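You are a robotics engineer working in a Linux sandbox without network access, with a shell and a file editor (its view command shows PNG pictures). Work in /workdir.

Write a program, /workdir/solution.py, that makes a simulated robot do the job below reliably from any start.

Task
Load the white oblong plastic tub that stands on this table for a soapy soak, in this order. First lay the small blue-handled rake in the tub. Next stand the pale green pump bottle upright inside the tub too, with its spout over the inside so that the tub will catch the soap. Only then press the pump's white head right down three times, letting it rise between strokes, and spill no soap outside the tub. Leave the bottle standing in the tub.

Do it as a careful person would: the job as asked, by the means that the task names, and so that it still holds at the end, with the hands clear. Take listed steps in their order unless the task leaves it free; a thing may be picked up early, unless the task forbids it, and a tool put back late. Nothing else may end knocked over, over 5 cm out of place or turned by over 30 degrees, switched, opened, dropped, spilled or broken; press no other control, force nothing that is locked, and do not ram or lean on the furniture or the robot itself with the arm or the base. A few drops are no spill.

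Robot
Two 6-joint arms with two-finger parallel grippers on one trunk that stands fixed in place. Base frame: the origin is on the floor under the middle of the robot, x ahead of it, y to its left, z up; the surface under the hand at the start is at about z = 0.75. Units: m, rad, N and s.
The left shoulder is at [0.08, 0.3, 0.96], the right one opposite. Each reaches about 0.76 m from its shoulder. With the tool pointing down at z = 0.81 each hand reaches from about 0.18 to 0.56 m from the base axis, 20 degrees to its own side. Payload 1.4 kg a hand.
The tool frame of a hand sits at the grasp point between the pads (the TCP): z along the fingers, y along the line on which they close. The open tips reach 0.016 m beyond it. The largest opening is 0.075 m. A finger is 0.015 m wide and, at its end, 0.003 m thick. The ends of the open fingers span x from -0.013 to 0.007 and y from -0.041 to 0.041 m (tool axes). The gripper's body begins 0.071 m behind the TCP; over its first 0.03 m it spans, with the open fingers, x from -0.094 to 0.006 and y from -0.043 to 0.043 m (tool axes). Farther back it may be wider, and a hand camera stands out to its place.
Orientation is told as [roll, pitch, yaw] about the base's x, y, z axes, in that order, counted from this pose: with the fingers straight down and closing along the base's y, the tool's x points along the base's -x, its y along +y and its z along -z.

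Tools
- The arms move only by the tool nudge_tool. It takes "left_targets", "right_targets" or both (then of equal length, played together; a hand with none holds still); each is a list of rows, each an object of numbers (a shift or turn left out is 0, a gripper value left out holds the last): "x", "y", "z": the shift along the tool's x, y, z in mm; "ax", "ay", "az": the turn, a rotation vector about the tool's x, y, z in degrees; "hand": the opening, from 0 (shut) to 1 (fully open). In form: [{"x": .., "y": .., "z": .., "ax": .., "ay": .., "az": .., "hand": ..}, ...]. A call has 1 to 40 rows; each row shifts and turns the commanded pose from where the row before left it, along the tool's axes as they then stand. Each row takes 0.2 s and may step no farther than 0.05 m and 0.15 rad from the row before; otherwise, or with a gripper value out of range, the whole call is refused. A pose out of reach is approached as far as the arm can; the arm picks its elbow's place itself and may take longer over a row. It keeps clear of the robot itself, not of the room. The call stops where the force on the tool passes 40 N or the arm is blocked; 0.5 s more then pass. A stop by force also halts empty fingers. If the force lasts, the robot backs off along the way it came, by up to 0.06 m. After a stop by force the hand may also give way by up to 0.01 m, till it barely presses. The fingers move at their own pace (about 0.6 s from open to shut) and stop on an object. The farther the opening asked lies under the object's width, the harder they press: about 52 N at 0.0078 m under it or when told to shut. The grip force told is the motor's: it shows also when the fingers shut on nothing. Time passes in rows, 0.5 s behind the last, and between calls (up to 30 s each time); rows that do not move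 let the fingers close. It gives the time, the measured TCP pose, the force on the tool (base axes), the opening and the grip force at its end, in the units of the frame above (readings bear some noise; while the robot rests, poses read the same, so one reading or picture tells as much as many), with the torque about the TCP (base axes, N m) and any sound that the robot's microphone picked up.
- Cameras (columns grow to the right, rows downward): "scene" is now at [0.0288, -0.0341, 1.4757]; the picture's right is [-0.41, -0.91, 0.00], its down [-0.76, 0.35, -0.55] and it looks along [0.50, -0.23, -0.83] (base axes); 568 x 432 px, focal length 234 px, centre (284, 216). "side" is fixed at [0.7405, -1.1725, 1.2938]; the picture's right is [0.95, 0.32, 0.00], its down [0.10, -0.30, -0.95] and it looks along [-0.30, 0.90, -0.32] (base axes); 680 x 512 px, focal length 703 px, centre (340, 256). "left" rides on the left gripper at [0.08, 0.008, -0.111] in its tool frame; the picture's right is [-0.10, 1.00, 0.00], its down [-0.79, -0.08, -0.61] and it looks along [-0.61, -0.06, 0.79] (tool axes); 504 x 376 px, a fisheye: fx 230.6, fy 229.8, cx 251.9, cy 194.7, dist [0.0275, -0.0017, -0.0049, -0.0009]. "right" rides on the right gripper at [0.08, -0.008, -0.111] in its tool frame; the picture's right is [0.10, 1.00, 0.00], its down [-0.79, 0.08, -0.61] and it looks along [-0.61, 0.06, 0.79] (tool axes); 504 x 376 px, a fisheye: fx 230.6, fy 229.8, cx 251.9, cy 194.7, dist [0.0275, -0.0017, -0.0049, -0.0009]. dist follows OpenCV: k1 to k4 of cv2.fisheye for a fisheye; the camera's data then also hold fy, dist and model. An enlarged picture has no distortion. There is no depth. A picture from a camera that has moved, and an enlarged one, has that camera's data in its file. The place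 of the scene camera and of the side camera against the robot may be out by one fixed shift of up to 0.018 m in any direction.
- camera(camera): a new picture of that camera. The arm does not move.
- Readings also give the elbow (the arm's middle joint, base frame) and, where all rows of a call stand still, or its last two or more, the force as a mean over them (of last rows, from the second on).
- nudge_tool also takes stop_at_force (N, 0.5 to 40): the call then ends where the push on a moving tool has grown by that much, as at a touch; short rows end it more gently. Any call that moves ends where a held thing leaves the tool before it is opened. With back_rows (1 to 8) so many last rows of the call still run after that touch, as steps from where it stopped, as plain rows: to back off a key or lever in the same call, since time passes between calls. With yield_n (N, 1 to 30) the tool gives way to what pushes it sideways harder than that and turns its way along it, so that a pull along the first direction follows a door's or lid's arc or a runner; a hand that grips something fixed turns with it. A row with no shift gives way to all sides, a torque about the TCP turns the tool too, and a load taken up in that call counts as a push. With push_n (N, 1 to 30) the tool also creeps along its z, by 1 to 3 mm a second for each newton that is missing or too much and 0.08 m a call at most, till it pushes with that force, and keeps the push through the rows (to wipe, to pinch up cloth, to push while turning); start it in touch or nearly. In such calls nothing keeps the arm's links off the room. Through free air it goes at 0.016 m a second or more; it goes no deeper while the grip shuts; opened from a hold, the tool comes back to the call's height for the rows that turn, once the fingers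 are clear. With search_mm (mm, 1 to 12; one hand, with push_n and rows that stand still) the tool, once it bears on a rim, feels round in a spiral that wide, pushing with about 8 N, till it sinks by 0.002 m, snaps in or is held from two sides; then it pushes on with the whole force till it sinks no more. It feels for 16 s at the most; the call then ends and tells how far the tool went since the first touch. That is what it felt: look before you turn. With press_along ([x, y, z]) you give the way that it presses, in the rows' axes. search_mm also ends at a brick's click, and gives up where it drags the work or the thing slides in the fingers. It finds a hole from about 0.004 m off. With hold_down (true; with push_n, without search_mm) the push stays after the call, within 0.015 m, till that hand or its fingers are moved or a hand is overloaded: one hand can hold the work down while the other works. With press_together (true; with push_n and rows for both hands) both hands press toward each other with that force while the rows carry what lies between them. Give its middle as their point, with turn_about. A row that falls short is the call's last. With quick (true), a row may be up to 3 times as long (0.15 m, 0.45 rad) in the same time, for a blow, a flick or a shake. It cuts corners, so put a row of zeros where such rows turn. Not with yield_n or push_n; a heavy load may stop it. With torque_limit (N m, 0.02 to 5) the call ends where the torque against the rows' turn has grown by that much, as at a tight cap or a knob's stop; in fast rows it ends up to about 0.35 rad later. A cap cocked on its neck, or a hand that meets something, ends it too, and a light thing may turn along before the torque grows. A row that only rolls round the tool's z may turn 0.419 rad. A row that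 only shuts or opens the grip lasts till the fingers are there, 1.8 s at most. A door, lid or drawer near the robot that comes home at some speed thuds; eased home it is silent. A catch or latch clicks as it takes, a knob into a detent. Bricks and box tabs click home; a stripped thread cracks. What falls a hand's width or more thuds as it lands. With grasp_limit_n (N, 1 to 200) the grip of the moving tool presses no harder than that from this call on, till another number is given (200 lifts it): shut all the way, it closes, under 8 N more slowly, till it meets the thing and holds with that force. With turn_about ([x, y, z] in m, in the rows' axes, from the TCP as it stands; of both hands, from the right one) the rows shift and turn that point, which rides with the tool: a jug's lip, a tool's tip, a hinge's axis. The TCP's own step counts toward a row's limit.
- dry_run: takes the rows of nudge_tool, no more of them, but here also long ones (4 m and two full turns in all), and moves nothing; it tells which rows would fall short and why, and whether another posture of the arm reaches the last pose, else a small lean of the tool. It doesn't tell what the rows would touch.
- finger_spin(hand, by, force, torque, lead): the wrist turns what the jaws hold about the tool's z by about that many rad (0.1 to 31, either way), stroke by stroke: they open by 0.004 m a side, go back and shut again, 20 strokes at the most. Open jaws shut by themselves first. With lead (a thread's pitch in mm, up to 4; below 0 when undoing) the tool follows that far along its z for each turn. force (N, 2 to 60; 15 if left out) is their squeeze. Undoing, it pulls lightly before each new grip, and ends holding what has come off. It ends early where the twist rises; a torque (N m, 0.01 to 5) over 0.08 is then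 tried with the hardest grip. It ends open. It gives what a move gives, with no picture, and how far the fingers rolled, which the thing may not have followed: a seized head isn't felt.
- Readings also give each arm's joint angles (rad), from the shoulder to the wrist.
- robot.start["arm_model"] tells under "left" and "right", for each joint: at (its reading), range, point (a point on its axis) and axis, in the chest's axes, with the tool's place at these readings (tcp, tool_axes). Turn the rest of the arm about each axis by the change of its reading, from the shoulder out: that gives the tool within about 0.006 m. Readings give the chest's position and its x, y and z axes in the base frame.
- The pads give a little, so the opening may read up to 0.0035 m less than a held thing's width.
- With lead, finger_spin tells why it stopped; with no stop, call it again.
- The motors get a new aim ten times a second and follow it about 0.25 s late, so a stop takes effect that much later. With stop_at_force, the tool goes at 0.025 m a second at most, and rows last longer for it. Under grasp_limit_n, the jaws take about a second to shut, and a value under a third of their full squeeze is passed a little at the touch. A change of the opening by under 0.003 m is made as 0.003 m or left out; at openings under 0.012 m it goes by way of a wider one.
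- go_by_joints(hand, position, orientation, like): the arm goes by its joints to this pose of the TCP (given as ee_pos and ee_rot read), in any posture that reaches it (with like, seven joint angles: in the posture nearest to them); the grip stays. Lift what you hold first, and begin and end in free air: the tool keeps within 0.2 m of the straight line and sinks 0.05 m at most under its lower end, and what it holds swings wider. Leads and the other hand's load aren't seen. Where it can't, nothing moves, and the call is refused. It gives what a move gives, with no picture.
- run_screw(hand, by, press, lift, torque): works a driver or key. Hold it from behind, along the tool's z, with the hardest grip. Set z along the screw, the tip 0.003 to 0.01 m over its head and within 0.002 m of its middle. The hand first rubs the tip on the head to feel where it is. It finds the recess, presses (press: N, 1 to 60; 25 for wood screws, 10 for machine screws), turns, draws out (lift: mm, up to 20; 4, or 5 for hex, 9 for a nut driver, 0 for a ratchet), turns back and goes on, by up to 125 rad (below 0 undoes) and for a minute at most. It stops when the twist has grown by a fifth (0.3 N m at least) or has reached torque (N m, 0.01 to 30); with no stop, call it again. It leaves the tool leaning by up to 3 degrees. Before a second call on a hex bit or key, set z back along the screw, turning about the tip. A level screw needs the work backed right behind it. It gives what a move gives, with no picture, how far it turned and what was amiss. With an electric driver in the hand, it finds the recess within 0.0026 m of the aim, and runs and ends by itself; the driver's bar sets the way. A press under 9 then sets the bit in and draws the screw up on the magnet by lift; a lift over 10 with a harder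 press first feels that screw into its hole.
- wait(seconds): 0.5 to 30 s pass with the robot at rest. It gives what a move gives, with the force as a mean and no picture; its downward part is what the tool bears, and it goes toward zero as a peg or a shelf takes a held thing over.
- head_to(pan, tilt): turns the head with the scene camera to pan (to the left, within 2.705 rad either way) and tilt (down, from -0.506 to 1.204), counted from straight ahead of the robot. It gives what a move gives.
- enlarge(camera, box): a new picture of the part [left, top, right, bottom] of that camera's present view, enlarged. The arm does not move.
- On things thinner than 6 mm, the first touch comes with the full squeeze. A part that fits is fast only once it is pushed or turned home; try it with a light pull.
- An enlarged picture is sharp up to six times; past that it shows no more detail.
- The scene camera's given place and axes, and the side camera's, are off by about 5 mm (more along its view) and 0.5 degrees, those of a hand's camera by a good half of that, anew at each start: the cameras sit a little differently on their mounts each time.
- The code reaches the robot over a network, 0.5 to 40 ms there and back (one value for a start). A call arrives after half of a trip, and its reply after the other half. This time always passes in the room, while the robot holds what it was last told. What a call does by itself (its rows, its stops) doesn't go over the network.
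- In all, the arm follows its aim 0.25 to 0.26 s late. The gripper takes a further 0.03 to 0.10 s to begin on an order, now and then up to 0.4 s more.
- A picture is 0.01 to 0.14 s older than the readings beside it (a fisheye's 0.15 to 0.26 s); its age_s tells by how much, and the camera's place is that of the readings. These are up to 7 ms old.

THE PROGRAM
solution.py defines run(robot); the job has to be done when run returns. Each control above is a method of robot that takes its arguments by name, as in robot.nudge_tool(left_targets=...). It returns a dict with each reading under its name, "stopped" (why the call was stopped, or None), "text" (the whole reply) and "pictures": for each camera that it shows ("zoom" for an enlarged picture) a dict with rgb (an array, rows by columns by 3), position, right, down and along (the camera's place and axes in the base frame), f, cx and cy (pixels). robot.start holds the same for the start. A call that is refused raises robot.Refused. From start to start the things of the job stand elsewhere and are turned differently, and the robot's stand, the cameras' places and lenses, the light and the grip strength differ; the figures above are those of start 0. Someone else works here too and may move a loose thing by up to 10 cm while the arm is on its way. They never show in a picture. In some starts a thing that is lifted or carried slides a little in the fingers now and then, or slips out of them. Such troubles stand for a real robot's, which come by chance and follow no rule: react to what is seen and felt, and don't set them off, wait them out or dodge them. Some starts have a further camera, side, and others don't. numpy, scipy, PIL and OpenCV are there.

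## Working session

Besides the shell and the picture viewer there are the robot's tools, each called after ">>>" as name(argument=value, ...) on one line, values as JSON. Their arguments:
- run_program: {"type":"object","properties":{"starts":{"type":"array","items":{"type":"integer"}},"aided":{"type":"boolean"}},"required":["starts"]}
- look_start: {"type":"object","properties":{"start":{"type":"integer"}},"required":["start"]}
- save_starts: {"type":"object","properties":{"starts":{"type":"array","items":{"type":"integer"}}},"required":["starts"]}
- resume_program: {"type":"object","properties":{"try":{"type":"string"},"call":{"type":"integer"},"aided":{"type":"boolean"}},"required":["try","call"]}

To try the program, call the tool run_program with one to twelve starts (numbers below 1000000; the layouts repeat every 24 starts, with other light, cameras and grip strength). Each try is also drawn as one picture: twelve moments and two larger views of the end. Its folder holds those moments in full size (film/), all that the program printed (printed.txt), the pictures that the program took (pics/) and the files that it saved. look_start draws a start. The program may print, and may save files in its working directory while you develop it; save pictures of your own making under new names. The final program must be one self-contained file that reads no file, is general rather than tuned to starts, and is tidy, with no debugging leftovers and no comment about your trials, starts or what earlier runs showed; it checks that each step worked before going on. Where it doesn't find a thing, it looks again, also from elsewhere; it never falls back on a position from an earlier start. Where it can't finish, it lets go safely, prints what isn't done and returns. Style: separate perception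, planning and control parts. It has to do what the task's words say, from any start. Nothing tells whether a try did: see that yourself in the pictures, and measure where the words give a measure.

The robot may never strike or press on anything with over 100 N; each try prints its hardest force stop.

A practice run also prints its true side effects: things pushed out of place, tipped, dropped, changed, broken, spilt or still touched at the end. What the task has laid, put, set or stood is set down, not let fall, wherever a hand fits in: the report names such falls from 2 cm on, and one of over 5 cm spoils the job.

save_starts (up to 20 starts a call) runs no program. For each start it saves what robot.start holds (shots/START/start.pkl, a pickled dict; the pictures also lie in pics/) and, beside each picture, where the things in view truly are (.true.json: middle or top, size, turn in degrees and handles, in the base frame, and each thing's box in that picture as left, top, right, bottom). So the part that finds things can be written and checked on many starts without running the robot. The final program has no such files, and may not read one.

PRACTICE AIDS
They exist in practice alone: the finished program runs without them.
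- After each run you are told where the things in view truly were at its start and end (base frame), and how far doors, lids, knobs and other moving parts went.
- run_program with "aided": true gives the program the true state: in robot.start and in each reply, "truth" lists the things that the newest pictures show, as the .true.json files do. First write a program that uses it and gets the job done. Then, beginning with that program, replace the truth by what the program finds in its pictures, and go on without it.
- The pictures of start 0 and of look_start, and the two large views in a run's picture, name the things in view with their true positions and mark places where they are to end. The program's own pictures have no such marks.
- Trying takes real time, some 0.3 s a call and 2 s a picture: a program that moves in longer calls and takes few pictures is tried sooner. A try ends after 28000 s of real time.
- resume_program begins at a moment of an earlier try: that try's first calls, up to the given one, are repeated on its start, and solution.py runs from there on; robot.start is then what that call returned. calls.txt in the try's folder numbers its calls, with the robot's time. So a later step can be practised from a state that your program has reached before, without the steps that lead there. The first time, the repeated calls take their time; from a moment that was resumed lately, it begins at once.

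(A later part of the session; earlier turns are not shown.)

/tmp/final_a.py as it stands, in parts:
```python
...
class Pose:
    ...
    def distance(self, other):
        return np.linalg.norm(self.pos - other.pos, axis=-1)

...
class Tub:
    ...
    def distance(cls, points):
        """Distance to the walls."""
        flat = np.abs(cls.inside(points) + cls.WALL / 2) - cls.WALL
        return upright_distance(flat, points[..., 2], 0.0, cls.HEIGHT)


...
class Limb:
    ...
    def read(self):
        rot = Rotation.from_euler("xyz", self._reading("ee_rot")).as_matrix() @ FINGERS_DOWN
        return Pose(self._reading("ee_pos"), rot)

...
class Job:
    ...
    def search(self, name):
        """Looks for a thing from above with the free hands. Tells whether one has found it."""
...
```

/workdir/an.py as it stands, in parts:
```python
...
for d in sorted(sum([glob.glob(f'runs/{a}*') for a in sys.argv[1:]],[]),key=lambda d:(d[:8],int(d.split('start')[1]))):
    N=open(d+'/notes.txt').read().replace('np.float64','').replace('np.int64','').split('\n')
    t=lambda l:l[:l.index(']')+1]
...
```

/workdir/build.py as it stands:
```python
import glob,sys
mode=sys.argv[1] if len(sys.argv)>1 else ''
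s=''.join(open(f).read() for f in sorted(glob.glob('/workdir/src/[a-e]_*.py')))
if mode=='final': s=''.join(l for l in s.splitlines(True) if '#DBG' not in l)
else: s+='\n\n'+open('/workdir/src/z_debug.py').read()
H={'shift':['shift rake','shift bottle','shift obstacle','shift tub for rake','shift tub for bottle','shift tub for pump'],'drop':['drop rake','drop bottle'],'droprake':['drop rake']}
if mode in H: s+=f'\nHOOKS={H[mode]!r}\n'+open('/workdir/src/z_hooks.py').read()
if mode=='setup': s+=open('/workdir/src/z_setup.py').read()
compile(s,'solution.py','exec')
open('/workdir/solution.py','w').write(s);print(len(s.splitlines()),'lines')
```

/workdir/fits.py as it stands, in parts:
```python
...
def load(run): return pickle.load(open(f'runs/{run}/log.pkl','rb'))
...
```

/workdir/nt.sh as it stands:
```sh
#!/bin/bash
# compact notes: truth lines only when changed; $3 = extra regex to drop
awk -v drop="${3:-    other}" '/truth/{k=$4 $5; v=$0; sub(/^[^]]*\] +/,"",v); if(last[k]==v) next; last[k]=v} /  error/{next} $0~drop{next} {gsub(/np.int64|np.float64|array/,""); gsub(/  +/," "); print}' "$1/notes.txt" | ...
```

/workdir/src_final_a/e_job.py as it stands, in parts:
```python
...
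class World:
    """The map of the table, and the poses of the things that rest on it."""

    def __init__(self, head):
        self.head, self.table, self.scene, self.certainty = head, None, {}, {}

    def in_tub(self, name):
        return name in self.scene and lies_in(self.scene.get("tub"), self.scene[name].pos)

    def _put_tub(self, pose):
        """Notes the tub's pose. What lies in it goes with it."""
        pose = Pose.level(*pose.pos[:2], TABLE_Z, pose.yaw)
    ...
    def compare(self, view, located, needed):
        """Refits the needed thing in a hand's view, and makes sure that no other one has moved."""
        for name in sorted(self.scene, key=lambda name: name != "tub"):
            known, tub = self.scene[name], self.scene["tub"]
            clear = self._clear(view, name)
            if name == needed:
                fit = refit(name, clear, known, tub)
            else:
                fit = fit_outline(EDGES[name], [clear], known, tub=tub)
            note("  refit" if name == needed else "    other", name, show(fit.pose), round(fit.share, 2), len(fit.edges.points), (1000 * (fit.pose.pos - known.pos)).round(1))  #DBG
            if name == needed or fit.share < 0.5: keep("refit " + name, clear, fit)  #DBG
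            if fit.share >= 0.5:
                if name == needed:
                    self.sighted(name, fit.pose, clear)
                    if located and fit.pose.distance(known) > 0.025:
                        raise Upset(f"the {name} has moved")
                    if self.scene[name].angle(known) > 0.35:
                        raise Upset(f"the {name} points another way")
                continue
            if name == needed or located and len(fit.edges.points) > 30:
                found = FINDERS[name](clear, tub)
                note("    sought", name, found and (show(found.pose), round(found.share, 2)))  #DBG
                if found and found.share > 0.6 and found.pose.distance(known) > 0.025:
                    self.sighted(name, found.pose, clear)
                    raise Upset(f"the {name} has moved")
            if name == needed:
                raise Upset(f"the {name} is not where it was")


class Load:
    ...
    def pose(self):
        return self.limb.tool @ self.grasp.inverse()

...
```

>>> run_program(starts=[269])

```text
start 269: the program ran to its end; ended at 231 s after 175 calls; force stops 0; side effects: none; picture: runs/027_start269/film.png
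truly, at the start (base frame, m): brush-cleaning rake middle [0.449, 0.231, 0.757], turned 88.0 degrees; soaking tub top [0.464, -0.238, 0.753], turned -84.0 degrees; refill pump bottle middle [0.428, 0.054, 0.813], turned 68.0 degrees; refill bottle's pump middle [0.438, 0.05, 0.909], slid to -0.0 (shut 0.0, open 0.013); soaking tub middle [0.464, -0.238, 0.787], turned -84.0 degrees; sponge middle [0.6, 0.35, 0.766]; top left table drawer middle [0.456, 0.386, 0.619], slid to 0.0 (shut 0.0, open 0.344); old toothbrush middle [0.61, 0.115, 0.758], turned -10.0 degrees; lilac hairbrush middle [0.656, 0.26, 0.764], turned 3.0 degrees; top right table drawer middle [0.456, -0.494, 0.619], slid to 0.0 (shut 0.0, open 0.344); centre table drawer middle [0.456, -0.055, 0.618], slid to 0.0 (shut 0.0, open 0.344); hair dryer plug middle [0.628, 0.575, 0.791], turned -90.0 degrees; plastic cup middle [0.755, 0.35, 0.8], turned -90.0 degrees; mint hairbrush middle [0.726, -0.398, 0.764], turned 6.0 degrees; flat hair tangle middle [0.767, -0.395, 0.782]; pink hairbrush middle [0.729, -0.518, 0.764], turned -5.0 degrees
truly, at the end (base frame, m): brush-cleaning rake middle [0.459, -0.19, 0.761], turned 95.0 degrees; soaking tub top [0.464, -0.238, 0.753], turned -84.0 degrees; refill pump bottle middle [0.459, -0.31, 0.817], turned 149.0 degrees; refill bottle's pump middle [0.465, -0.3, 0.913], slid to -0.0 (shut 0.0, open 0.013); soaking tub middle [0.464, -0.238, 0.787], turned -84.0 degrees; top right table drawer middle [0.456, -0.494, 0.619], slid to 0.0 (shut 0.0, open 0.344); hair dryer plug middle [0.628, 0.575, 0.791], turned -90.0 degrees; sponge middle [0.6, 0.35, 0.766]; top left table drawer middle [0.456, 0.386, 0.619], slid to 0.0 (shut 0.0, open 0.344)
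truly, parts that move: refill bottle's pump slides from 0 (shut) to 13 (open) mm: -0 at the start, -0 to 13 on the way, -0 at the end; top left table drawer slides from 0 (shut) to 344 (open) mm: 0 at the start, 0 to 0 on the way, 0 at the end; top right table drawer slides from 0 (shut) to 344 (open) mm: 0 at the start, 0 to 0 on the way, 0 at the end; centre table drawer slides from 0 (shut) to 344 (open) mm: 0 at the start, 0 to 0 on the way, 0 at the end; middle left table drawer slides from 0 (shut) to 344 (open) mm: 0 at the start, 0 to 0 on the way, 0 at the end; hair dryer switch slides from 0 (shut) to 24 (open) mm: -0 at the start, -0 to -0 on the way, -0 at the end; middle right table drawer slides from 0 (shut) to 344 (open) mm: 0 at the start, 0 to 0 on the way, 0 at the end
Looking again: the tub has moved.
Done: rake and bottle are in the tub, and the pump was pressed three times.
```

```bash
cd /workdir && grep -B14 -A6 'UPSET the tub' runs/027_start269/notes.txt | sed 's/np.float64//g; s/np.int64//g; s/array//g; s/  */ /g' | cut -c1-200; cat fits.py; cat src/z_debug.py; grep -h 'sought tub' runs/02[0-5]*/notes.txt | sed 's/np.float64//g' | cut -c1-110 | head -30
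```

```text
[32 48.5] other tub (0.4618,-0.2359,0.7500 y91.4 t0.0) 0.61 59 [-7.7 2.1 0. ]
[32 48.5] other bottle (0.4344,0.0544,0.7500 y-20.6 t0.0) 0.89 105 [ 0.6 -0.3 0. ]
[34 51.3] sink [ -2.1 2.6 -25.6] 4.4 [-0.2 1.3 1.5]
[35 52.7] sink [ -0.6 0.8 -15.3] 4.7 [0. 1.1 1.5]
[36 53.8] sink [ 0.6 -0.8 -10.1] 4.8 [ 0.5 -0.6 1. ]
[37 54.9] sink [ 0.8 -0.6 -4.1] 3.8 [-0.7 1.7 1.4]
[38 56.0] sink [0. 0.7 0.9] 3.8 [0. 2.2 1.2]
[39 57.1] sink [-0.1 0.9 1.7] 8.0 [-0.4 0.7 4.1]
[40 58.3] sink [-0.5 0.8 2.1] 12.6 [-0.9 0.6 6.1]
[41 59.4] down (0.3202,0.0289,0.7486 y-79.8 t0.5) for (0.3200,0.0300,0.7500 y-80.0 t0.0) [-0.1 0.1 2. ]
[44 62.6] look left True ((56), 77) tool (0.3178,0.0309,0.8486 y100.5 t179.0)
[44 62.6] error [ 8.9 9.8 -6.9] [1.1 2.3 0.5]
[44 62.6] other tub (0.4797,-0.2396,0.7500 y100.6 t0.0) 0.35 66 [10.2 -1.6 0. ]
[44 62.6] sought tub ('(0.6628,-0.4113,0.7519 y90.7 t0.0)', (0.86))
[44 62.6] UPSET the tub has moved
[51 70.8] way bottle (0.4337,0.0547,0.7500 y-24.6 t0.0) 3.69 3.66
[52 70.8] way rake (0.3202,0.0308,0.7500 y-79.8 t0.0) 4.0 2.53
[52 70.8] survey {'tub': '(0.4695,-0.2380,0.7500 y95.8 t0.0)', 'bottle': '(0.4337,0.0547,0.7500 y-24.6 t0.0)', 'rake': '(0.3202,0.0308,0.7500 y-79.8 t0.0)'} missing []
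[52 70.8] plan rake 0.5091545440915737 1 8 (0.0000,0.0000,0.0200 y-0.0 t180.0)
[55 83.8] look right True ((125), 151) tool (0.2641,-0.0355,0.9187 y-85.2 t178.9)
[55 83.8] error [-3.8 -0. -1.2] [-0.7 -0.7 5. ]
from dev import *
import sys
def load(run): return pickle.load(open(f'runs/{run}/log.pkl','rb'))
def view_of(l):
    v=View.__new__(View);vars(v).update(l['view']);v.pose=Pose(*l['cam']);v.rgb=l['rgb'].astype(np.float32)+0.5;v.grey=v.rgb.mean(2);v.usable=l['usable'].astype(np.float32);return v
def fit_of(l): return None if l['pose'] is None else Fit(Pose(*l['pose']),Edges(**l['edges']))
if __name__=='__main__':
    ims=[];lab=[]
    for a in sys.argv[1:]:
        run,ns=a.split(':');L=load(run)
        for n in map(int,ns.split(',')):
            ls=[l for l in L if l['kind']=='fit' and l['n']==n]
            ims.append(draw(view_of(ls[0]),[fit_of(l) for l in ls],1.5 if ls[0]['rgb'].shape[1]<520 else 756/ls[0]['rgb'].shape[1]));lab.append(f'{run} {n}')
    mont(ims,'v/a.png',2 if len(ims)<5 else 3,1 if len(ims)<5 else 0.7,lab)
import pickle, time
_LOG = []; _TXT = open("notes.txt", "w"); _NOW = [0.0, 0]
def show(p):
    return f"({p.pos[0]:.4f},{p.pos[1]:.4f},{p.pos[2]:.4f} y{np.degrees(p.yaw):.1f} t{np.degrees(p.tilt):.1f})"
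def note(*a):
    print(f"[{_NOW[1]} {_NOW[0]:.1f}]", *a, file=_TXT, flush=True)
def trace(_, control, arguments, reply):
    _NOW[0] = reply.get("time_s", _NOW[0]); _NOW[1] += 1
    _LOG.append(dict(kind="call", n=_NOW[1], control=control, arguments=arguments, reply={k: v for k, v in reply.items() if k != "pictures"}))
    if reply.get("stopped"): note("STOPPED", reply["stopped"], reply["text"][:400])
    if "sound" in reply.get("text", "").lower() or "heard" in reply.get("text", "").lower(): note("SOUND", [l for l in reply["text"].split("\n") if "sound" in l.lower() or "heard" in l.lower()])
    for t in reply.get("truth") or []:
        if t["name"] in ("brush-cleaning rake", "refill pump bottle", "soaking tub") and "centre" in t and control == "camera":
            note("      truth", t["name"][-6:], t["centre"], t.get("yaw"), t.get("tilt"), t.get("foot_top_z"))
        if t["name"] == "refill bottle's pump" and control == "camera" and abs(t.get("now", 0)) > 0.0005:
            note("      truth pump", t.get("now"))
def keep(tag, view, fit):
    v = {k: x for k, x in vars(view).items() if k not in ("rgb", "grey", "usable", "pose")}
    _LOG.append(dict(kind="fit", n=_NOW[1], tag=tag, view=v, cam=(np.array(view.pose.pos), np.array(view.pose.rot)), rgb=np.clip(view.rgb, 0, 255).astype(np.uint8), usable=view.usable > 0,
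                     pose=None if fit is None else (np.array(fit.pose.pos), np.array(fit.pose.rot)), edges=None if fit is None else vars(fit.edges)))
def dump():
    pickle.dump(_LOG, open("log.pkl", "wb"))
[75 93.6]     sought tub None
```

```bash
cd /workdir && python - <<'E'
def sub(f,a,b,n=1):
    s=open(f).read(); assert s.count(a)==n,(f,a,s.count(a)); open(f,'w').write(s.replace(a,b))
E_='src/e_job.py'
sub(E_,'''    """The map of the table, and the poses of the things that rest on it."""
''','''    """The map of the table, and the poses of the things that rest on it."""
    FARTHEST_MOVE = 0.15  # What a hand's camera finds farther from a thing's place is something else.
''')
sub(E_,'''                if found and found.share > 0.6 and found.pose.distance(known) > 0.025:
''','''                moved = found.pose.distance(known) if found and found.share > 0.6 else 0.0
                if 0.025 < moved < self.FARTHEST_MOVE:
''')
E
python build.py shift && sed -n 1,45p src/z_hooks.py | cut -c1-160
```

```text
2022 lines


# test hooks (development only)
_RNG = [None]; _DONE = set()
def _chance(key, p):
    if key in _DONE: return False
    _DONE.add(key)
    return key in HOOKS and _RNG[0].random() < p
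def _shift(job, name):
    scene = job.scene; known = scene[name]
    for _ in range(200):
        a, r = _RNG[0].uniform(0, 2 * np.pi), _RNG[0].uniform(0.04, 0.1)
        new = Pose.level(known.pos[0] + r * np.cos(a), known.pos[1] + r * np.sin(a), known.pos[2], known.yaw + _RNG[0].uniform(-0.5, 0.5))
        pts = at_height(rounded_outline(Tub.HALF, 0.02, 0.01)[0], 0.01) if name == "tub" else SHAPES[name].PROBES
        inside = [n for n in ("rake", "bottle") if job.world.in_tub(n)] if name == "tub" else []
        ok = Obstacles(scene, name, *inside).clearance(new[None], at_height(pts, 0))[0] > 0.03
        ok &= new.place(pts)[:, 0].min() > 0.27 and new.pos[0] < 0.54 and abs(new.pos[1]) < 0.32
        ok &= name == "tub" or not lies_in(scene["tub"], new.pos)
        if ok:
            note("HOOK shift", name, show(known), "->", show(new))
            if name == "tub": job.world._put_tub(new)
            else: scene[name] = new
            return
_init, _move, _deliver, _pump, _follow = Job.__init__, Job.move, Job.deliver, Job.pump, Job.follow
def __init__(self, robot):
    _RNG[0] = np.random.default_rng(int(np.sum(robot.start["pictures"]["scene"]["rgb"].astype(int))))
    _init(self, robot)
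def move(self, name):
    if self.load is None:
        if _chance("shift " + name, 0.6): _shift(self, name)
        elif name == "rake" and _chance("shift obstacle", 0.6): _shift(self, "bottle")
        elif _chance("shift tub for " + name, 0.35): _shift(self, "tub")
    _move(self, name)
def pump(self):
    if _chance("shift tub for pump", 0.3): _shift(self, "tub")
    _pump(self)
def follow(self, limb, way):
    if self.loaded(limb) and len(way) > 6 and _chance("drop " + self.load.name, 0.8):
        k = int(_RNG[0].uniform(0.2, 1.0) * len(way))
        _follow(self, limb, way[:max(k, 2)])
        note("HOOK drop", self.load.name, show(self.load.pose))
        limb.set_gap(0.05); limb.set_gap(0.0)
        raise Upset("dropped")
    _follow(self, limb, way)
Job.__init__, Job.move, Job.pump, Job.follow = __init__, move, pump, follow
```

>>> run_program(starts=[3,5,10,13], aided=true)

```text
start 3: the program ran to its end; ended at 255 s after 195 calls; force stops 0; side effects: none; picture: runs/028_start3/film.png
truly, at the start (base frame, m): brush-cleaning rake middle [0.399, 0.31, 0.757], turned 151.0 degrees; soaking tub top [0.437, -0.144, 0.753], turned -22.0 degrees; refill pump bottle middle [0.451, 0.112, 0.813], turned -172.0 degrees; refill bottle's pump middle [0.45, 0.123, 0.909], slid to -0.0 (shut 0.0, open 0.013); soaking tub middle [0.437, -0.144, 0.787], turned -22.0 degrees; old toothbrush middle [0.61, 0.215, 0.758], turned -10.0 degrees; sponge middle [0.6, 0.45, 0.766]; top right table drawer middle [0.456, -0.394, 0.619], slid to 0.0 (shut 0.0, open 0.344); lilac hairbrush middle [0.656, 0.36, 0.764], turned 3.0 degrees; top left table drawer middle [0.456, 0.486, 0.619], slid to 0.0 (shut 0.0, open 0.344); mint hairbrush middle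 [0.726, -0.298, 0.764], turned 6.0 degrees; centre table drawer middle [0.456, 0.045, 0.618], slid to 0.0 (shut 0.0, open 0.344); flat hair tangle middle [0.767, -0.295, 0.782]; pink hairbrush middle [0.729, -0.418, 0.764], turned -5.0 degrees; plastic cup middle [0.755, 0.45, 0.8], turned -90.0 degrees; long hair tangle middle [0.774, -0.417, 0.782]
truly, at the end (base frame, m): brush-cleaning rake middle [0.477, -0.161, 0.761], turned -23.0 degrees; refill pump bottle middle [0.373, -0.118, 0.817], turned 80.0 degrees; refill bottle's pump middle [0.384, -0.12, 0.913], slid to -0.0 (shut 0.0, open 0.013); sponge middle [0.6, 0.45, 0.766]; top left table drawer middle [0.456, 0.486, 0.619], slid to 0.0 (shut 0.0, open 0.344); top right table drawer middle [0.456, -0.394, 0.619], slid to 0.0 (shut 0.0, open 0.344); hair dryer plug middle [0.628, 0.675, 0.791], turned -90.0 degrees
truly, parts that move: refill bottle's pump slides from 0 (shut) to 13 (open) mm: -0 at the start, -0 to 13 on the way, -0 at the end; top right table drawer slides from 0 (shut) to 344 (open) mm: 0 at the start, 0 to 0 on the way, 0 at the end; top left table drawer slides from 0 (shut) to 344 (open) mm: 0 at the start, 0 to 0 on the way, 0 at the end; centre table drawer slides from 0 (shut) to 344 (open) mm: 0 at the start, 0 to 0 on the way, 0 at the end; middle left table drawer slides from 0 (shut) to 344 (open) mm: 0 at the start, 0 to 0 on the way, 0 at the end; table cupboard door turns from 0 (shut) to 105 (open) degrees: 0 at the start, 0 to 0 on the way, 0 at the end; middle right table drawer slides from 0 (shut) to 344 (open) mm: 0 at the start, 0 to 0 on the way, 0 at the end
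Looking again: the rake has moved.
Looking again: the tub has moved.
Done: rake and bottle are in the tub, and the pump was pressed three times.

start 5: the program ran to its end; ended at 296 s after 225 calls; force stops 0; side effects: none; picture: runs/028_start5/film.png
truly, at the start (base frame, m): brush-cleaning rake middle [0.449, 0.231, 0.757], turned 88.0 degrees; soaking tub top [0.464, -0.238, 0.753], turned -84.0 degrees; refill pump bottle middle [0.428, 0.054, 0.813], turned 68.0 degrees; refill bottle's pump middle [0.438, 0.05, 0.909], slid to -0.0 (shut 0.0, open 0.013); soaking tub middle [0.464, -0.238, 0.787], turned -84.0 degrees; sponge middle [0.6, 0.35, 0.766]; top left table drawer middle [0.456, 0.386, 0.619], slid to 0.0 (shut 0.0, open 0.344); old toothbrush middle [0.61, 0.115, 0.758], turned -10.0 degrees; lilac hairbrush middle [0.656, 0.26, 0.764], turned 3.0 degrees; top right table drawer middle [0.456, -0.494, 0.619], slid to 0.0 (shut 0.0, open 0.344); hair dryer plug middle [0.628, 0.575, 0.791], turned -90.0 degrees; centre table drawer middle [0.456, -0.055, 0.618], slid to 0.0 (shut 0.0, open 0.344); plastic cup middle [0.755, 0.35, 0.8], turned -90.0 degrees; mint hairbrush middle [0.726, -0.398, 0.764], turned 6.0 degrees; flat hair tangle middle [0.767, -0.395, 0.782]; pink hairbrush middle [0.729, -0.518, 0.764], turned -5.0 degrees
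truly, at the end (base frame, m): brush-cleaning rake middle [0.456, -0.187, 0.761], turned 96.0 degrees; soaking tub top [0.464, -0.238, 0.753], turned -84.0 degrees; refill pump bottle middle [0.459, -0.314, 0.817], turned 149.0 degrees; refill bottle's pump middle [0.465, -0.305, 0.913], slid to -0.0 (shut 0.0, open 0.013); soaking tub middle [0.464, -0.238, 0.787], turned -84.0 degrees; top right table drawer middle [0.456, -0.494, 0.619], slid to 0.0 (shut 0.0, open 0.344); hair dryer plug middle [0.628, 0.575, 0.791], turned -90.0 degrees; sponge middle [0.6, 0.35, 0.766]; top left table drawer middle [0.456, 0.386, 0.619], slid to 0.0 (shut 0.0, open 0.344)
truly, parts that move: refill bottle's pump slides from 0 (shut) to 13 (open) mm: -0 at the start, -0 to 13 on the way, -0 at the end; top left table drawer slides from 0 (shut) to 344 (open) mm: 0 at the start, 0 to 0 on the way, 0 at the end; top right table drawer slides from 0 (shut) to 344 (open) mm: 0 at the start, 0 to 0 on the way, 0 at the end; centre table drawer slides from 0 (shut) to 344 (open) mm: 0 at the start, 0 to 0 on the way, 0 at the end; middle left table drawer slides from 0 (shut) to 344 (open) mm: 0 at the start, 0 to 0 on the way, 0 at the end; hair dryer switch slides from 0 (shut) to 24 (open) mm: -0 at the start, -0 to -0 on the way, -0 at the end; spray bottle trigger turns from 0 (shut) to 20 (open) degrees: -0 at the start, -0 to -0 on the way, -0 at the end; table cupboard door turns from 0 (shut) to 105 (open) degrees: 0 at the start, 0 to 0 on the way, 0 at the end
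Looking again: the rake has moved.
Looking again: the bottle has moved.
Looking again: the tub has moved.
Looking again: the rake has moved.
Done: rake and bottle are in the tub, and the pump was pressed three times.

start 10: the program ran to its end; ended at 345 s after 260 calls; force stops 0; side effects: none; picture: runs/028_start10/film.png
truly, at the start (base frame, m): brush-cleaning rake middle [0.431, 0.257, 0.757], turned 150.0 degrees; soaking tub top [0.439, -0.18, 0.753], turned 132.0 degrees; refill pump bottle middle [0.459, 0.034, 0.813], turned 56.0 degrees; refill bottle's pump middle [0.468, 0.028, 0.909], slid to -0.0 (shut 0.0, open 0.013); soaking tub middle [0.439, -0.18, 0.787], turned 132.0 degrees; sponge middle [0.6, 0.4, 0.766]; old toothbrush middle [0.61, 0.165, 0.758], turned -10.0 degrees; lilac hairbrush middle [0.656, 0.31, 0.764], turned 3.0 degrees; top right table drawer middle [0.456, -0.444, 0.619], slid to 0.0 (shut 0.0, open 0.344); top left table drawer middle [0.456, 0.436, 0.619], slid to 0.0 (shut 0.0, open 0.344); mint hairbrush middle [0.726, -0.348, 0.764], turned 6.0 degrees; plastic cup middle [0.755, 0.4, 0.8], turned -90.0 degrees; flat hair tangle middle [0.767, -0.345, 0.782]; pink hairbrush middle [0.729, -0.468, 0.764], turned -5.0 degrees; centre table drawer middle [0.456, -0.005, 0.618], slid to 0.0 (shut 0.0, open 0.344); hair dryer plug middle [0.628, 0.625, 0.791], turned -90.0 degrees
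truly, at the end (base frame, m): brush-cleaning rake middle [0.464, -0.21, 0.761], turned -48.0 degrees; soaking tub top [0.437, -0.178, 0.753], turned 132.0 degrees; refill pump bottle middle [0.394, -0.111, 0.817], turned 42.0 degrees; refill bottle's pump middle [0.401, -0.119, 0.913], slid to -0.0 (shut 0.0, open 0.013); hair dryer plug middle [0.628, 0.625, 0.791], turned -90.0 degrees; sponge middle [0.6, 0.4, 0.766]; top right table drawer middle [0.456, -0.444, 0.619], slid to 0.0 (shut 0.0, open 0.344); soaking tub middle [0.437, -0.178, 0.787], turned 132.0 degrees; top left table drawer middle [0.456, 0.436, 0.619], slid to 0.0 (shut 0.0, open 0.344)
truly, parts that move: refill bottle's pump slides from 0 (shut) to 13 (open) mm: -0 at the start, -0 to 13 on the way, -0 at the end; top right table drawer slides from 0 (shut) to 344 (open) mm: 0 at the start, 0 to 0 on the way, 0 at the end; top left table drawer slides from 0 (shut) to 344 (open) mm: 0 at the start, 0 to 0 on the way, 0 at the end; centre table drawer slides from 0 (shut) to 344 (open) mm: 0 at the start, 0 to 0 on the way, 0 at the end; middle left table drawer slides from 0 (shut) to 344 (open) mm: 0 at the start, 0 to 0 on the way, 0 at the end; middle right table drawer slides from 0 (shut) to 344 (open) mm: 0 at the start, 0 to 0 on the way, 0 at the end; spray bottle trigger turns from 0 (shut) to 20 (open) degrees: -0 at the start, -0 to -0 on the way, -0 at the end; hair dryer switch slides from 0 (shut) to 24 (open) mm: -0 at the start, -0 to -0 on the way, -0 at the end
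Looking again: the bottle has moved.
Looking again: the bottle has moved.
Looking again: the rake has moved.
Looking again: the left arm was stopped: stopped in row 6 (left hand): the held thing left the tool; the commanded pose is now the measured one.
Looking again: something is under the bottle.
Looking again: the rake has moved.
Done: rake and bottle are in the tub, and the pump was pressed three times.

start 13: the program ran to its end; ended at 190 s after 143 calls; force stops 0; side effects: none; picture: runs/028_start13/film.png
truly, at the start (base frame, m): brush-cleaning rake middle [0.31, 0.135, 0.757], turned 77.0 degrees; soaking tub top [0.397, -0.119, 0.753], turned 134.0 degrees; refill pump bottle middle [0.407, 0.169, 0.813], turned -28.0 degrees; refill bottle's pump middle [0.402, 0.159, 0.909], slid to -0.0 (shut 0.0, open 0.013); old toothbrush middle [0.56, 0.215, 0.758], turned -10.0 degrees; soaking tub middle [0.397, -0.119, 0.787], turned 134.0 degrees; sponge middle [0.55, 0.45, 0.766]; lilac hairbrush middle [0.606, 0.36, 0.764], turned 3.0 degrees; top right table drawer middle [0.406, -0.394, 0.619], slid to 0.0 (shut 0.0, open 0.344); mint hairbrush middle [0.676, -0.298, 0.764], turned 6.0 degrees; top left table drawer middle [0.406, 0.486, 0.619], slid to 0.0 (shut 0.0, open 0.344); flat hair tangle middle [0.717, -0.295, 0.782]; pink hairbrush middle [0.679, -0.418, 0.764], turned -5.0 degrees; plastic cup middle [0.705, 0.45, 0.8], turned -90.0 degrees; long hair tangle middle [0.724, -0.417, 0.782]; centre table drawer middle [0.406, 0.045, 0.618], slid to 0.0 (shut 0.0, open 0.344)
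truly, at the end (base frame, m): brush-cleaning rake middle [0.369, -0.081, 0.761], turned 122.0 degrees; soaking tub top [0.397, -0.119, 0.753], turned 134.0 degrees; refill pump bottle middle [0.446, -0.166, 0.817], turned -122.0 degrees; refill bottle's pump middle [0.436, -0.16, 0.913], slid to -0.0 (shut 0.0, open 0.013); sponge middle [0.55, 0.45, 0.766]; top left table drawer middle [0.406, 0.486, 0.619], slid to 0.0 (shut 0.0, open 0.344); hair dryer plug middle [0.578, 0.675, 0.791], turned -90.0 degrees; top right table drawer middle [0.406, -0.394, 0.619], slid to 0.0 (shut 0.0, open 0.344); lilac hairbrush middle [0.606, 0.36, 0.764], turned 3.0 degrees; old toothbrush middle [0.56, 0.215, 0.758], turned -10.0 degrees
truly, parts that move: refill bottle's pump slides from 0 (shut) to 13 (open) mm: -0 at the start, -0 to 13 on the way, -0 at the end; top right table drawer slides from 0 (shut) to 344 (open) mm: 0 at the start, 0 to 0 on the way, 0 at the end; top left table drawer slides from 0 (shut) to 344 (open) mm: 0 at the start, 0 to 0 on the way, 0 at the end; centre table drawer slides from 0 (shut) to 344 (open) mm: 0 at the start, 0 to 0 on the way, 0 at the end; middle right table drawer slides from 0 (shut) to 344 (open) mm: 0 at the start, 0 to 0 on the way, 0 at the end
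Looking again: the rake has moved.
Done: rake and bottle are in the tub, and the pump was pressed three times.
```

```bash
cd /workdir && ./nt.sh runs/028_start10 190 '    other|    way|look ' | grep -v '^left_[ejtw]\|^right_\|^chest\|^head' | awk '/plan bottle/{p=1} p' | head -64
```

```text
[104 136.1] plan bottle 0.7908183576825631 0 19 (-0.0041,0.0000,0.1261 y180.0 t145.0)
[107 144.3] sought bottle ('(0.4399,0.0275,0.7500 y-31.6 t0.0)', (0.97))
[107 144.3] UPSET the bottle has moved
[115 149.4] survey {'tub': '(0.4194,-0.1854,0.7500 y131.9 t0.0)', 'bottle': '(0.4400,0.0295,0.7500 y-34.3 t0.0)', 'rake': '(0.4325,-0.2025,0.7540 y-47.5 t0.0)'} missing []
[115 149.4] HOOK shift tub (0.4194,-0.1854,0.7500 y131.9 t0.0) -> (0.4592,-0.2297,0.7500 y141.0 t0.0)
[115 149.4] plan bottle 1.064126002051971 1 31 (-0.0038,-0.0014,0.1261 y-160.0 t145.0)
[118 158.6] sought tub ('(0.6275,0.1292,0.7533 y-0.7 t0.0)', (0.66))
[118 158.6] sought rake ('(0.4332,-0.2029,0.7540 y131.2 t0.0)', (0.96))
[118 158.6] UPSET the rake has moved
[126 166.1] survey {'tub': '(0.4194,-0.1854,0.7500 y131.9 t0.0)', 'bottle': '(0.4399,0.0295,0.7500 y-34.1 t0.0)', 'rake': '(0.4328,-0.2026,0.7540 y-47.4 t0.0)'} missing []
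[126 166.1] plan bottle 0.9434578179165153 0 19 (-0.0041,0.0000,0.1261 y180.0 t145.0)
[131 176.6] refit bottle (0.4396,0.0294,0.7500 y-34.1 t0.0) 0.96 116 [-0.3 -0.1 0. ]
[134 179.5] refit bottle (0.4392,0.0296,0.7500 y-34.3 t0.0) 0.83 113 [-0.4 0.2 0. ]
[138 185.0] at grasp (0.0003,0.0007,-0.0004 y-0.1 t0.1)
[140 188.5] STOPPED stopped in row 6 (left hand): the held thing left the tool; the commanded pose is now the measured one time_s: 188.5
left_finger_gap: 0.0065
left_finger_force: 54.4
[140 188.5] UPSET the left arm was stopped: stopped in row 6 (left hand): the held thing left the tool; the commanded pose is now the measured one
[141 189.5] resync [ -9.1 6. -15.7] 3.5
[143 195.8] truth bottle [0.406, 0.484, 0.865] 119.0 2 [0.8, 0.93]
[147 195.8] survey {'tub': '(0.4193,-0.1854,0.7500 y131.9 t0.0)', 'rake': '(0.4327,-0.2026,0.7540 y-47.5 t0.0)'} missing []
[147 195.8] place (0.3732,-0.1139,0.7540 y-48.1 t0.0) 0.1
[147 195.8] resync [ 2.1 -2.5 1.9] 3.4
[149 201.0] truth bottle [0.442, 0.343, 0.903] 98.0 2 [0.839, 0.968]
[149 201.0] held ('(0.4219,0.3405,0.8382 y8.1 t1.7)', (0.94), 86, ([-26.2, -0.9, -49.8, -0.3, 0.1, -0.2])) gap 0.0065
[151 204.5] truth bottle [0.47, 0.198, 0.953] 78.0 1 [0.888, 1.017]
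[151 204.5] held ('(0.4499,0.1959,0.8882 y-12.3 t1.0)', (1.0), 85, ([ 0.1, -0.5, -0.4, -0.1, 0.5, -0.5])) gap 0.0065
[153 207.7] truth bottle [0.424, 0.005, 0.954] 54.0 1 [0.889, 1.018]
[153 207.7] held ('(0.4044,0.0008,0.8903 y-35.9 t0.7)', (1.0), 86, ([ 2. , -0. , 0.2, -0.2, -0.8, 0.5])) gap 0.0065
[154 209.9] resync [ 25.1 -33.3 -40. ] 0.8
[155 209.9] truth bottle [0.371, -0.081, 0.959] 43.0 1 [0.894, 1.023]
[155 209.9] held ('(0.3531,-0.0853,0.8940 y-47.2 t0.4)', (1.0), 87, ([ 1. , -0.5, -0.7, -0. , -0.1, 0.4])) gap 0.0065
[155 209.9] refit tub (0.4188,-0.1858,0.7500 y131.6 t0.0) 0.68 17 [-0.5 -0.4 0. ]
[160 215.4] resync [ 17.4 -28.6 -26.4] 3.0
[161 215.4] truth bottle [0.373, -0.085, 0.89] 42.0 3 [0.825, 0.955]
[161 215.4] held ('(0.3559,-0.0924,0.8238 y-47.8 t1.8)', (0.98), 85, ([-2.6, -1.4, 1. , -0.5, 1.1, -0.2])) gap 0.0065
[162 218.0] sink [ 2.8 -5.2 -58.6] 8.4 [-4.1 5.8 -0.7]
[163 219.8] sink [ -4.8 4.1 -50.4] 20.2 [ 3.7 -5.4 6.4]
[164 221.3] sink [ -9.8 9.3 -40.5] 25.4 [ 3.7 -4.6 7.5]
[165 222.8] down (0.3960,-0.1331,0.7991 y-48.2 t5.1) for (0.3731,-0.1141,0.7540 y-48.4 t0.0) [-2.9 4.1 -1.2]
[165 222.8] resync [ -9.2 6. -16. ] 5.5
[166 222.8] truth bottle [0.386, -0.099, 0.88] 42.0 16 [0.812, 0.949]
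[166 222.8] truth pump 0.0015
[166 222.8] truth ng tub [0.438, -0.179, 0.787] 132.0 0 [0.75, 0.825]
[166 222.8] held ('(0.3646,-0.1043,0.8127 y-48.7 t3.5)', (0.69), 67, ([-40.6, -3.3, 16.5, -1.3, 8.7, -1.1])) gap 0.0065
[167 224.4] UPSET something is under the bottle
[168 225.4] resync [ 8.6 -9.8 28.6] 6.5
[170 233.4] truth g rake [0.464, -0.21, 0.761] -48.0 0 [0.754, 0.768]
[170 233.4] truth bottle [0.4, 0.475, 0.911] 124.0 13 [0.843, 0.98]
[170 233.4] truth ng tub [0.437, -0.178, 0.787] 132.0 0 [0.75, 0.825]
[174 233.4] survey {'tub': '(0.4172,-0.1831,0.7500 y131.9 t0.0)', 'rake': '(0.4304,-0.2003,0.7540 y-47.6 t0.0)'} missing []
[174 233.4] place (0.3710,-0.1117,0.7540 y-48.1 t0.0) 0.1
[176 238.8] truth bottle [0.443, 0.344, 0.948] 102.0 10 [0.88, 1.017]
[176 238.8] held ('(0.4121,0.3371,0.8834 y11.7 t10.9)', (1.0), 70, ([10.6, -1.6, -6.3, -0.4, 2.4, 1. ])) gap 0.0065
[178 242.1] truth bottle [0.48, 0.164, 0.945] 76.0 6 [0.878, 1.012]
[178 242.1] held ('(0.4543,0.1613,0.8788 y-14.2 t6.4)', (1.0), 72, ([ 3.6, 0. , -0.5, -0.2, -1.6, 0.4])) gap 0.0065
[180 245.4] truth bottle [0.433, -0.03, 0.939] 52.0 3 [0.874, 1.004]
[180 245.4] held ('(0.4102,-0.0336,0.8750 y-38.5 t3.2)', (0.96), 73, ([ 2. , -0.2, 0.1, -0.2, -0.2, -0.2])) gap 0.0065
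[181 247.8] resync [ 1.6 -1. 17. ] 2.9
[182 247.8] truth bottle [0.386, -0.1, 0.901] 42.0 3 [0.836, 0.966]
[182 247.8] held ('(0.3656,-0.1053,0.8360 y-48.0 t2.2)', (1.0), 74, ([ 1.1, -0.4, -0.3, -0.3, -0.8, 0.1])) gap 0.0065
[182 247.8] refit tub (0.4165,-0.1837,0.7502 y131.5 t0.0) 0.96 24 [-0.7 -0.6 0.2]
[185 250.7] truth bottle [0.39, -0.105, 0.862] 42.0 1 [0.798, 0.926]
[185 250.7] held ('(0.3708,-0.1115,0.7964 y-48.2 t0.3)', (1.0), 74, ([ 0.7, -0.1, 0.1, -0.1, -0.6, 0.1])) gap 0.0065
```

```bash
cd /workdir && python - <<'E'
import glob,re,numpy as np
out={'rake':[],'bottle':[]}; unseen=0; n=0
for d in sorted(glob.glob('runs/02[0-8]_*')):
    try: N=open(d+'/notes.txt').read().replace('np.float64','').split('\n')
    except FileNotFoundError: continue
    cum=None
    for l in N:
        if '] plan' in l: name=l.split()[3]
        if 'at grasp' in l: cum=np.zeros(3); mx=[0,d[5:]]; out[name].append(mx)
        if 'held None' in l: unseen+=1
        m=re.search(r"held \('.*?', \(([\d.]+)\), \d+, array\(\[(.*?)\]",l)
        if m and cum is not None:
            n+=1; cum+=np.array([float(x) for x in m[2].split(',')])[:3]; mx[0]=max(mx[0],round(float(np.linalg.norm(cum)),1))
for k,v in out.items(): print(k,len(v),sorted(v,reverse=True)[:16])
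print('unseen',unseen,'of',n)
E
grep -h -A20 STOPPED runs/024_start2/notes.txt runs/024_start8/notes.txt | grep -i 'right_finger_gap' ; python - <<'E'
import pickle
for r in('024_start2','024_start8','028_start10'):
    L=[l for l in pickle.load(open(f'/workdir/runs/{r}/log.pkl','rb')) if l['kind']=='call']
    for i,l in enumerate(L):
        if l['reply'].get('stopped'): print(r,[(k['control'],k['reply'].get('left_finger_gap'),k['reply'].get('right_finger_gap')) for k in L[i:i+2]])
E
```

```text
rake 108 [[8.2, '024_start20'], [5.3, '024_start9'], [5.1, '020_start216'], [4.8, '027_start269'], [4.7, '020_start225'], [4.6, '025_start260'], [4.5, '028_start5'], [4.5, '020_start134'], [4.4, '025_start252'], [4.4, '022_start250'], [4.2, '027_start269'], [4.2, '025_start261'], [4.2, '025_start256'], [4.1, '028_start5'], [3.8, '024_start2'], [3.8, '022_start245']]
bottle 121 [[74.4, '028_start10'], [41.7, '022_start249'], [40.8, '024_start2'], [39.9, '023_start2'], [36.9, '021_start231'], [35.2, '020_start220'], [34.6, '024_start8'], [30.7, '022_start242'], [28.7, '022_start242'], [25.7, '025_start257'], [24.8, '020_start220'], [20.4, '027_start269'], [16.1, '020_start219'], [14.1, '020_start218'], [10.3, '022_start242'], [9.5, '024_start2']]
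unseen 1 of 864
024_start2 [('nudge_tool', 0.0655, 0.0), ('wait', 0.0655, 0.0)]
024_start8 [('nudge_tool', 0.0648, 0.0), ('wait', 0.0648, 0.0)]
028_start10 [('nudge_tool', 0.0065, 0.0748), ('wait', 0.0065, 0.0748)]
```

```bash
cd /workdir && for d in 027_start269 020_start219 020_start218 020_start220; do echo == $d; sed 's/np.float64//g; s/array//g; s/  */ /g' runs/$d/notes.txt | awk '/plan bottle/{p=1} p' | grep 'plan\|held\|UPSET\|down' | cut -c1-135 | head -12; done
```

```text
== 027_start269
[93 129.7] plan bottle 1.7219985652044567 1 26 (-0.0040,-0.0007,0.1261 y-170.0 t145.0)
[106 151.3] held ('(0.4311,0.0495,0.7822 y-21.7 t1.4)', (0.96), 105, ([ 0. , -0.5, -0.8, 0.1, -0.7, 0.6])) gap 0.0313
[108 154.7] held ('(0.4440,-0.0722,0.8750 y1.0 t2.2)', (1.0), 111, ([-0.5, -0.7, -6.9, -0.2, 0.7, -0.2])) gap 0.031
[110 157.6] held ('(0.4739,-0.2299,0.8632 y38.8 t0.5)', (0.96), 114, ([ -0.8, 0.3, -12.6, 0.3, 0.1, 0.5])) gap 0.0284
[112 159.7] held ('(0.4629,-0.3137,0.8550 y59.4 t0.6)', (1.0), 113, ([-0.4, -0.3, 0.3, 0.1, -0.2, 0.6])) gap 0.0284
[115 162.5] held ('(0.4646,-0.3148,0.8026 y59.1 t0.5)', (1.0), 113, ([ 0.5, 0.2, -0.3, 0.1, 0.1, -0.1])) gap 0.0284
[123 172.4] down (0.4673,-0.3104,0.7540 y59.3 t0.5) for (0.4658,-0.3100,0.7540 y59.8 t0.0) [-0.9 -0.4 -0.2]
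== 020_start219
[93 119.9] plan bottle 1.3997774291084957 1 4 (-0.0040,0.0007,0.1261 y170.0 t145.0)
[108 143.7] held ('(0.4517,0.1245,0.8106 y97.7 t1.7)', (0.93), 98, ([ 0.6, -2. , 1.5, 0.1, -0.5, 0.6])) gap 0.0312
[110 147.8] held ('(0.3758,-0.0256,0.8623 y39.2 t0.5)', (0.99), 112, ([ 0.2, 0.9, -12.1, -0.1, -0. , -1.9])) gap 0.0311
[112 151.7] held ('(0.3600,-0.1142,0.8527 y-21.5 t1.7)', (1.0), 113, ([-0.9, -0.7, -0.2, -0.1, 0.1, -0.2])) gap 0.0311
[115 154.6] held ('(0.3602,-0.1233,0.7959 y-22.2 t0.2)', (1.0), 114, ([ 0.7, -0.2, -5.2, -0.2, -0.5, -0.2])) gap 0.0311
[123 165.1] down (0.3653,-0.1238,0.7528 y-21.7 t0.6) for (0.3615,-0.1228,0.7540 y-22.0 t0.0) [-0.4 0.3 -0.9]
== 020_start218
[94 122.5] plan bottle 0.5273371868560641 1 8 (-0.0044,0.0000,0.1267 y180.0 t152.0)
[107 143.3] held ('(0.4304,0.0484,0.7755 y75.1 t0.4)', (0.97), 115, ([ -3.5, 0.3, -13.7, 0.1, -0.8, -1.3])) gap 0.0308
[114 152.3] down (0.4345,0.0544,0.7499 y76.0 t0.1) for (0.4344,0.0532,0.7500 y76.1 t0.0) [-6.9 -4.8 -4. ]
[117 155.2] UPSET the bottle has slid in the fingers
[125 162.0] plan bottle 0.5111024393205826 1 8 (-0.0044,0.0000,0.1267 y180.0 t152.0)
[138 183.4] held ('(0.4317,0.0476,0.7802 y77.0 t1.2)', (0.96), 98, ([ 0.5, -0.7, -1.4, 0.1, -0.7, 1.9])) gap 0.031
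[140 186.8] held ('(0.3993,-0.0711,0.8756 y78.0 t1.6)', (0.98), 104, ([ 1. , 0.3, -6.3, -0. , -0. , 4.6])) gap 0.031
[142 189.3] held ('(0.4267,-0.1868,0.8724 y69.9 t0.6)', (0.97), 105, ([ 0.4, -0.4, 0.2, -0.2, -0.3, 0.1])) gap 0.031
[144 191.6] held ('(0.4208,-0.2746,0.8511 y63.2 t1.0)', (1.0), 105, ([ 0.3, 0.4, -0.8, 0.2, -0.3, -0.2])) gap 0.031
[147 194.5] held ('(0.4251,-0.2745,0.8010 y63.7 t0.3)', (1.0), 106, ([ 0.5, 0.2, 0.3, 0.1, -0.4, 0.3])) gap 0.031
[155 204.7] down (0.4249,-0.2706,0.7540 y63.5 t0.3) for (0.4240,-0.2712,0.7540 y63.5 t0.0) [-0.4 -0.5 0.7]
== 020_start220
[91 114.5] plan bottle 0.8234679778508487 1 4 (-0.0040,0.0007,0.1261 y170.0 t145.0)
[106 136.6] held ('(0.4626,0.0581,0.7820 y81.3 t1.4)', (0.97), 101, ([-2.8, 1. , 1.6, -0.4, -0.3, -0.4])) gap 0.0312
[107 138.7] STOPPED stopped in row 6 (right hand): the held thing left the tool; the commanded pose is now the measured one time_s: 138
[107 138.7] UPSET the right arm was stopped: stopped in row 6 (right hand): the held thing left the tool; the commanded pose is now the
[108 139.7] UPSET the bottle has slipped out of the fingers
[116 145.8] plan bottle 0.48766603810556763 1 8 (-0.0044,0.0000,0.1267 y180.0 t152.0)
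[129 166.1] held ('(0.4333,0.0434,0.7535 y66.1 t1.4)', (0.99), 114, ([ -0.9, 0.1, -35.2, -0.1, -1.8, -6. ])) gap 0.0288
[133 171.4] down (0.4375,0.0440,0.7502 y71.5 t0.4) for (0.4355,0.0450,0.7500 y72.3 t0.0) [-5.7 -4.7 -3.9]
[136 174.4] UPSET the bottle has slid in the fingers
[144 180.9] plan bottle 0.49393492393160654 1 8 (-0.0044,0.0000,0.1267 y180.0 t152.0)
[157 201.7] held ('(0.4269,0.0325,0.7582 y68.4 t1.1)', (0.98), 114, ([-10.1, 1.5, -22.6, 0.4, -0.9, -2.1])) gap 0.0269
[162 208.5] down (0.4408,0.0452,0.7506 y70.1 t0.3) for (0.4385,0.0432,0.7500 y70.5 t0.0) [-4.5 -4.3 -4.1]
```

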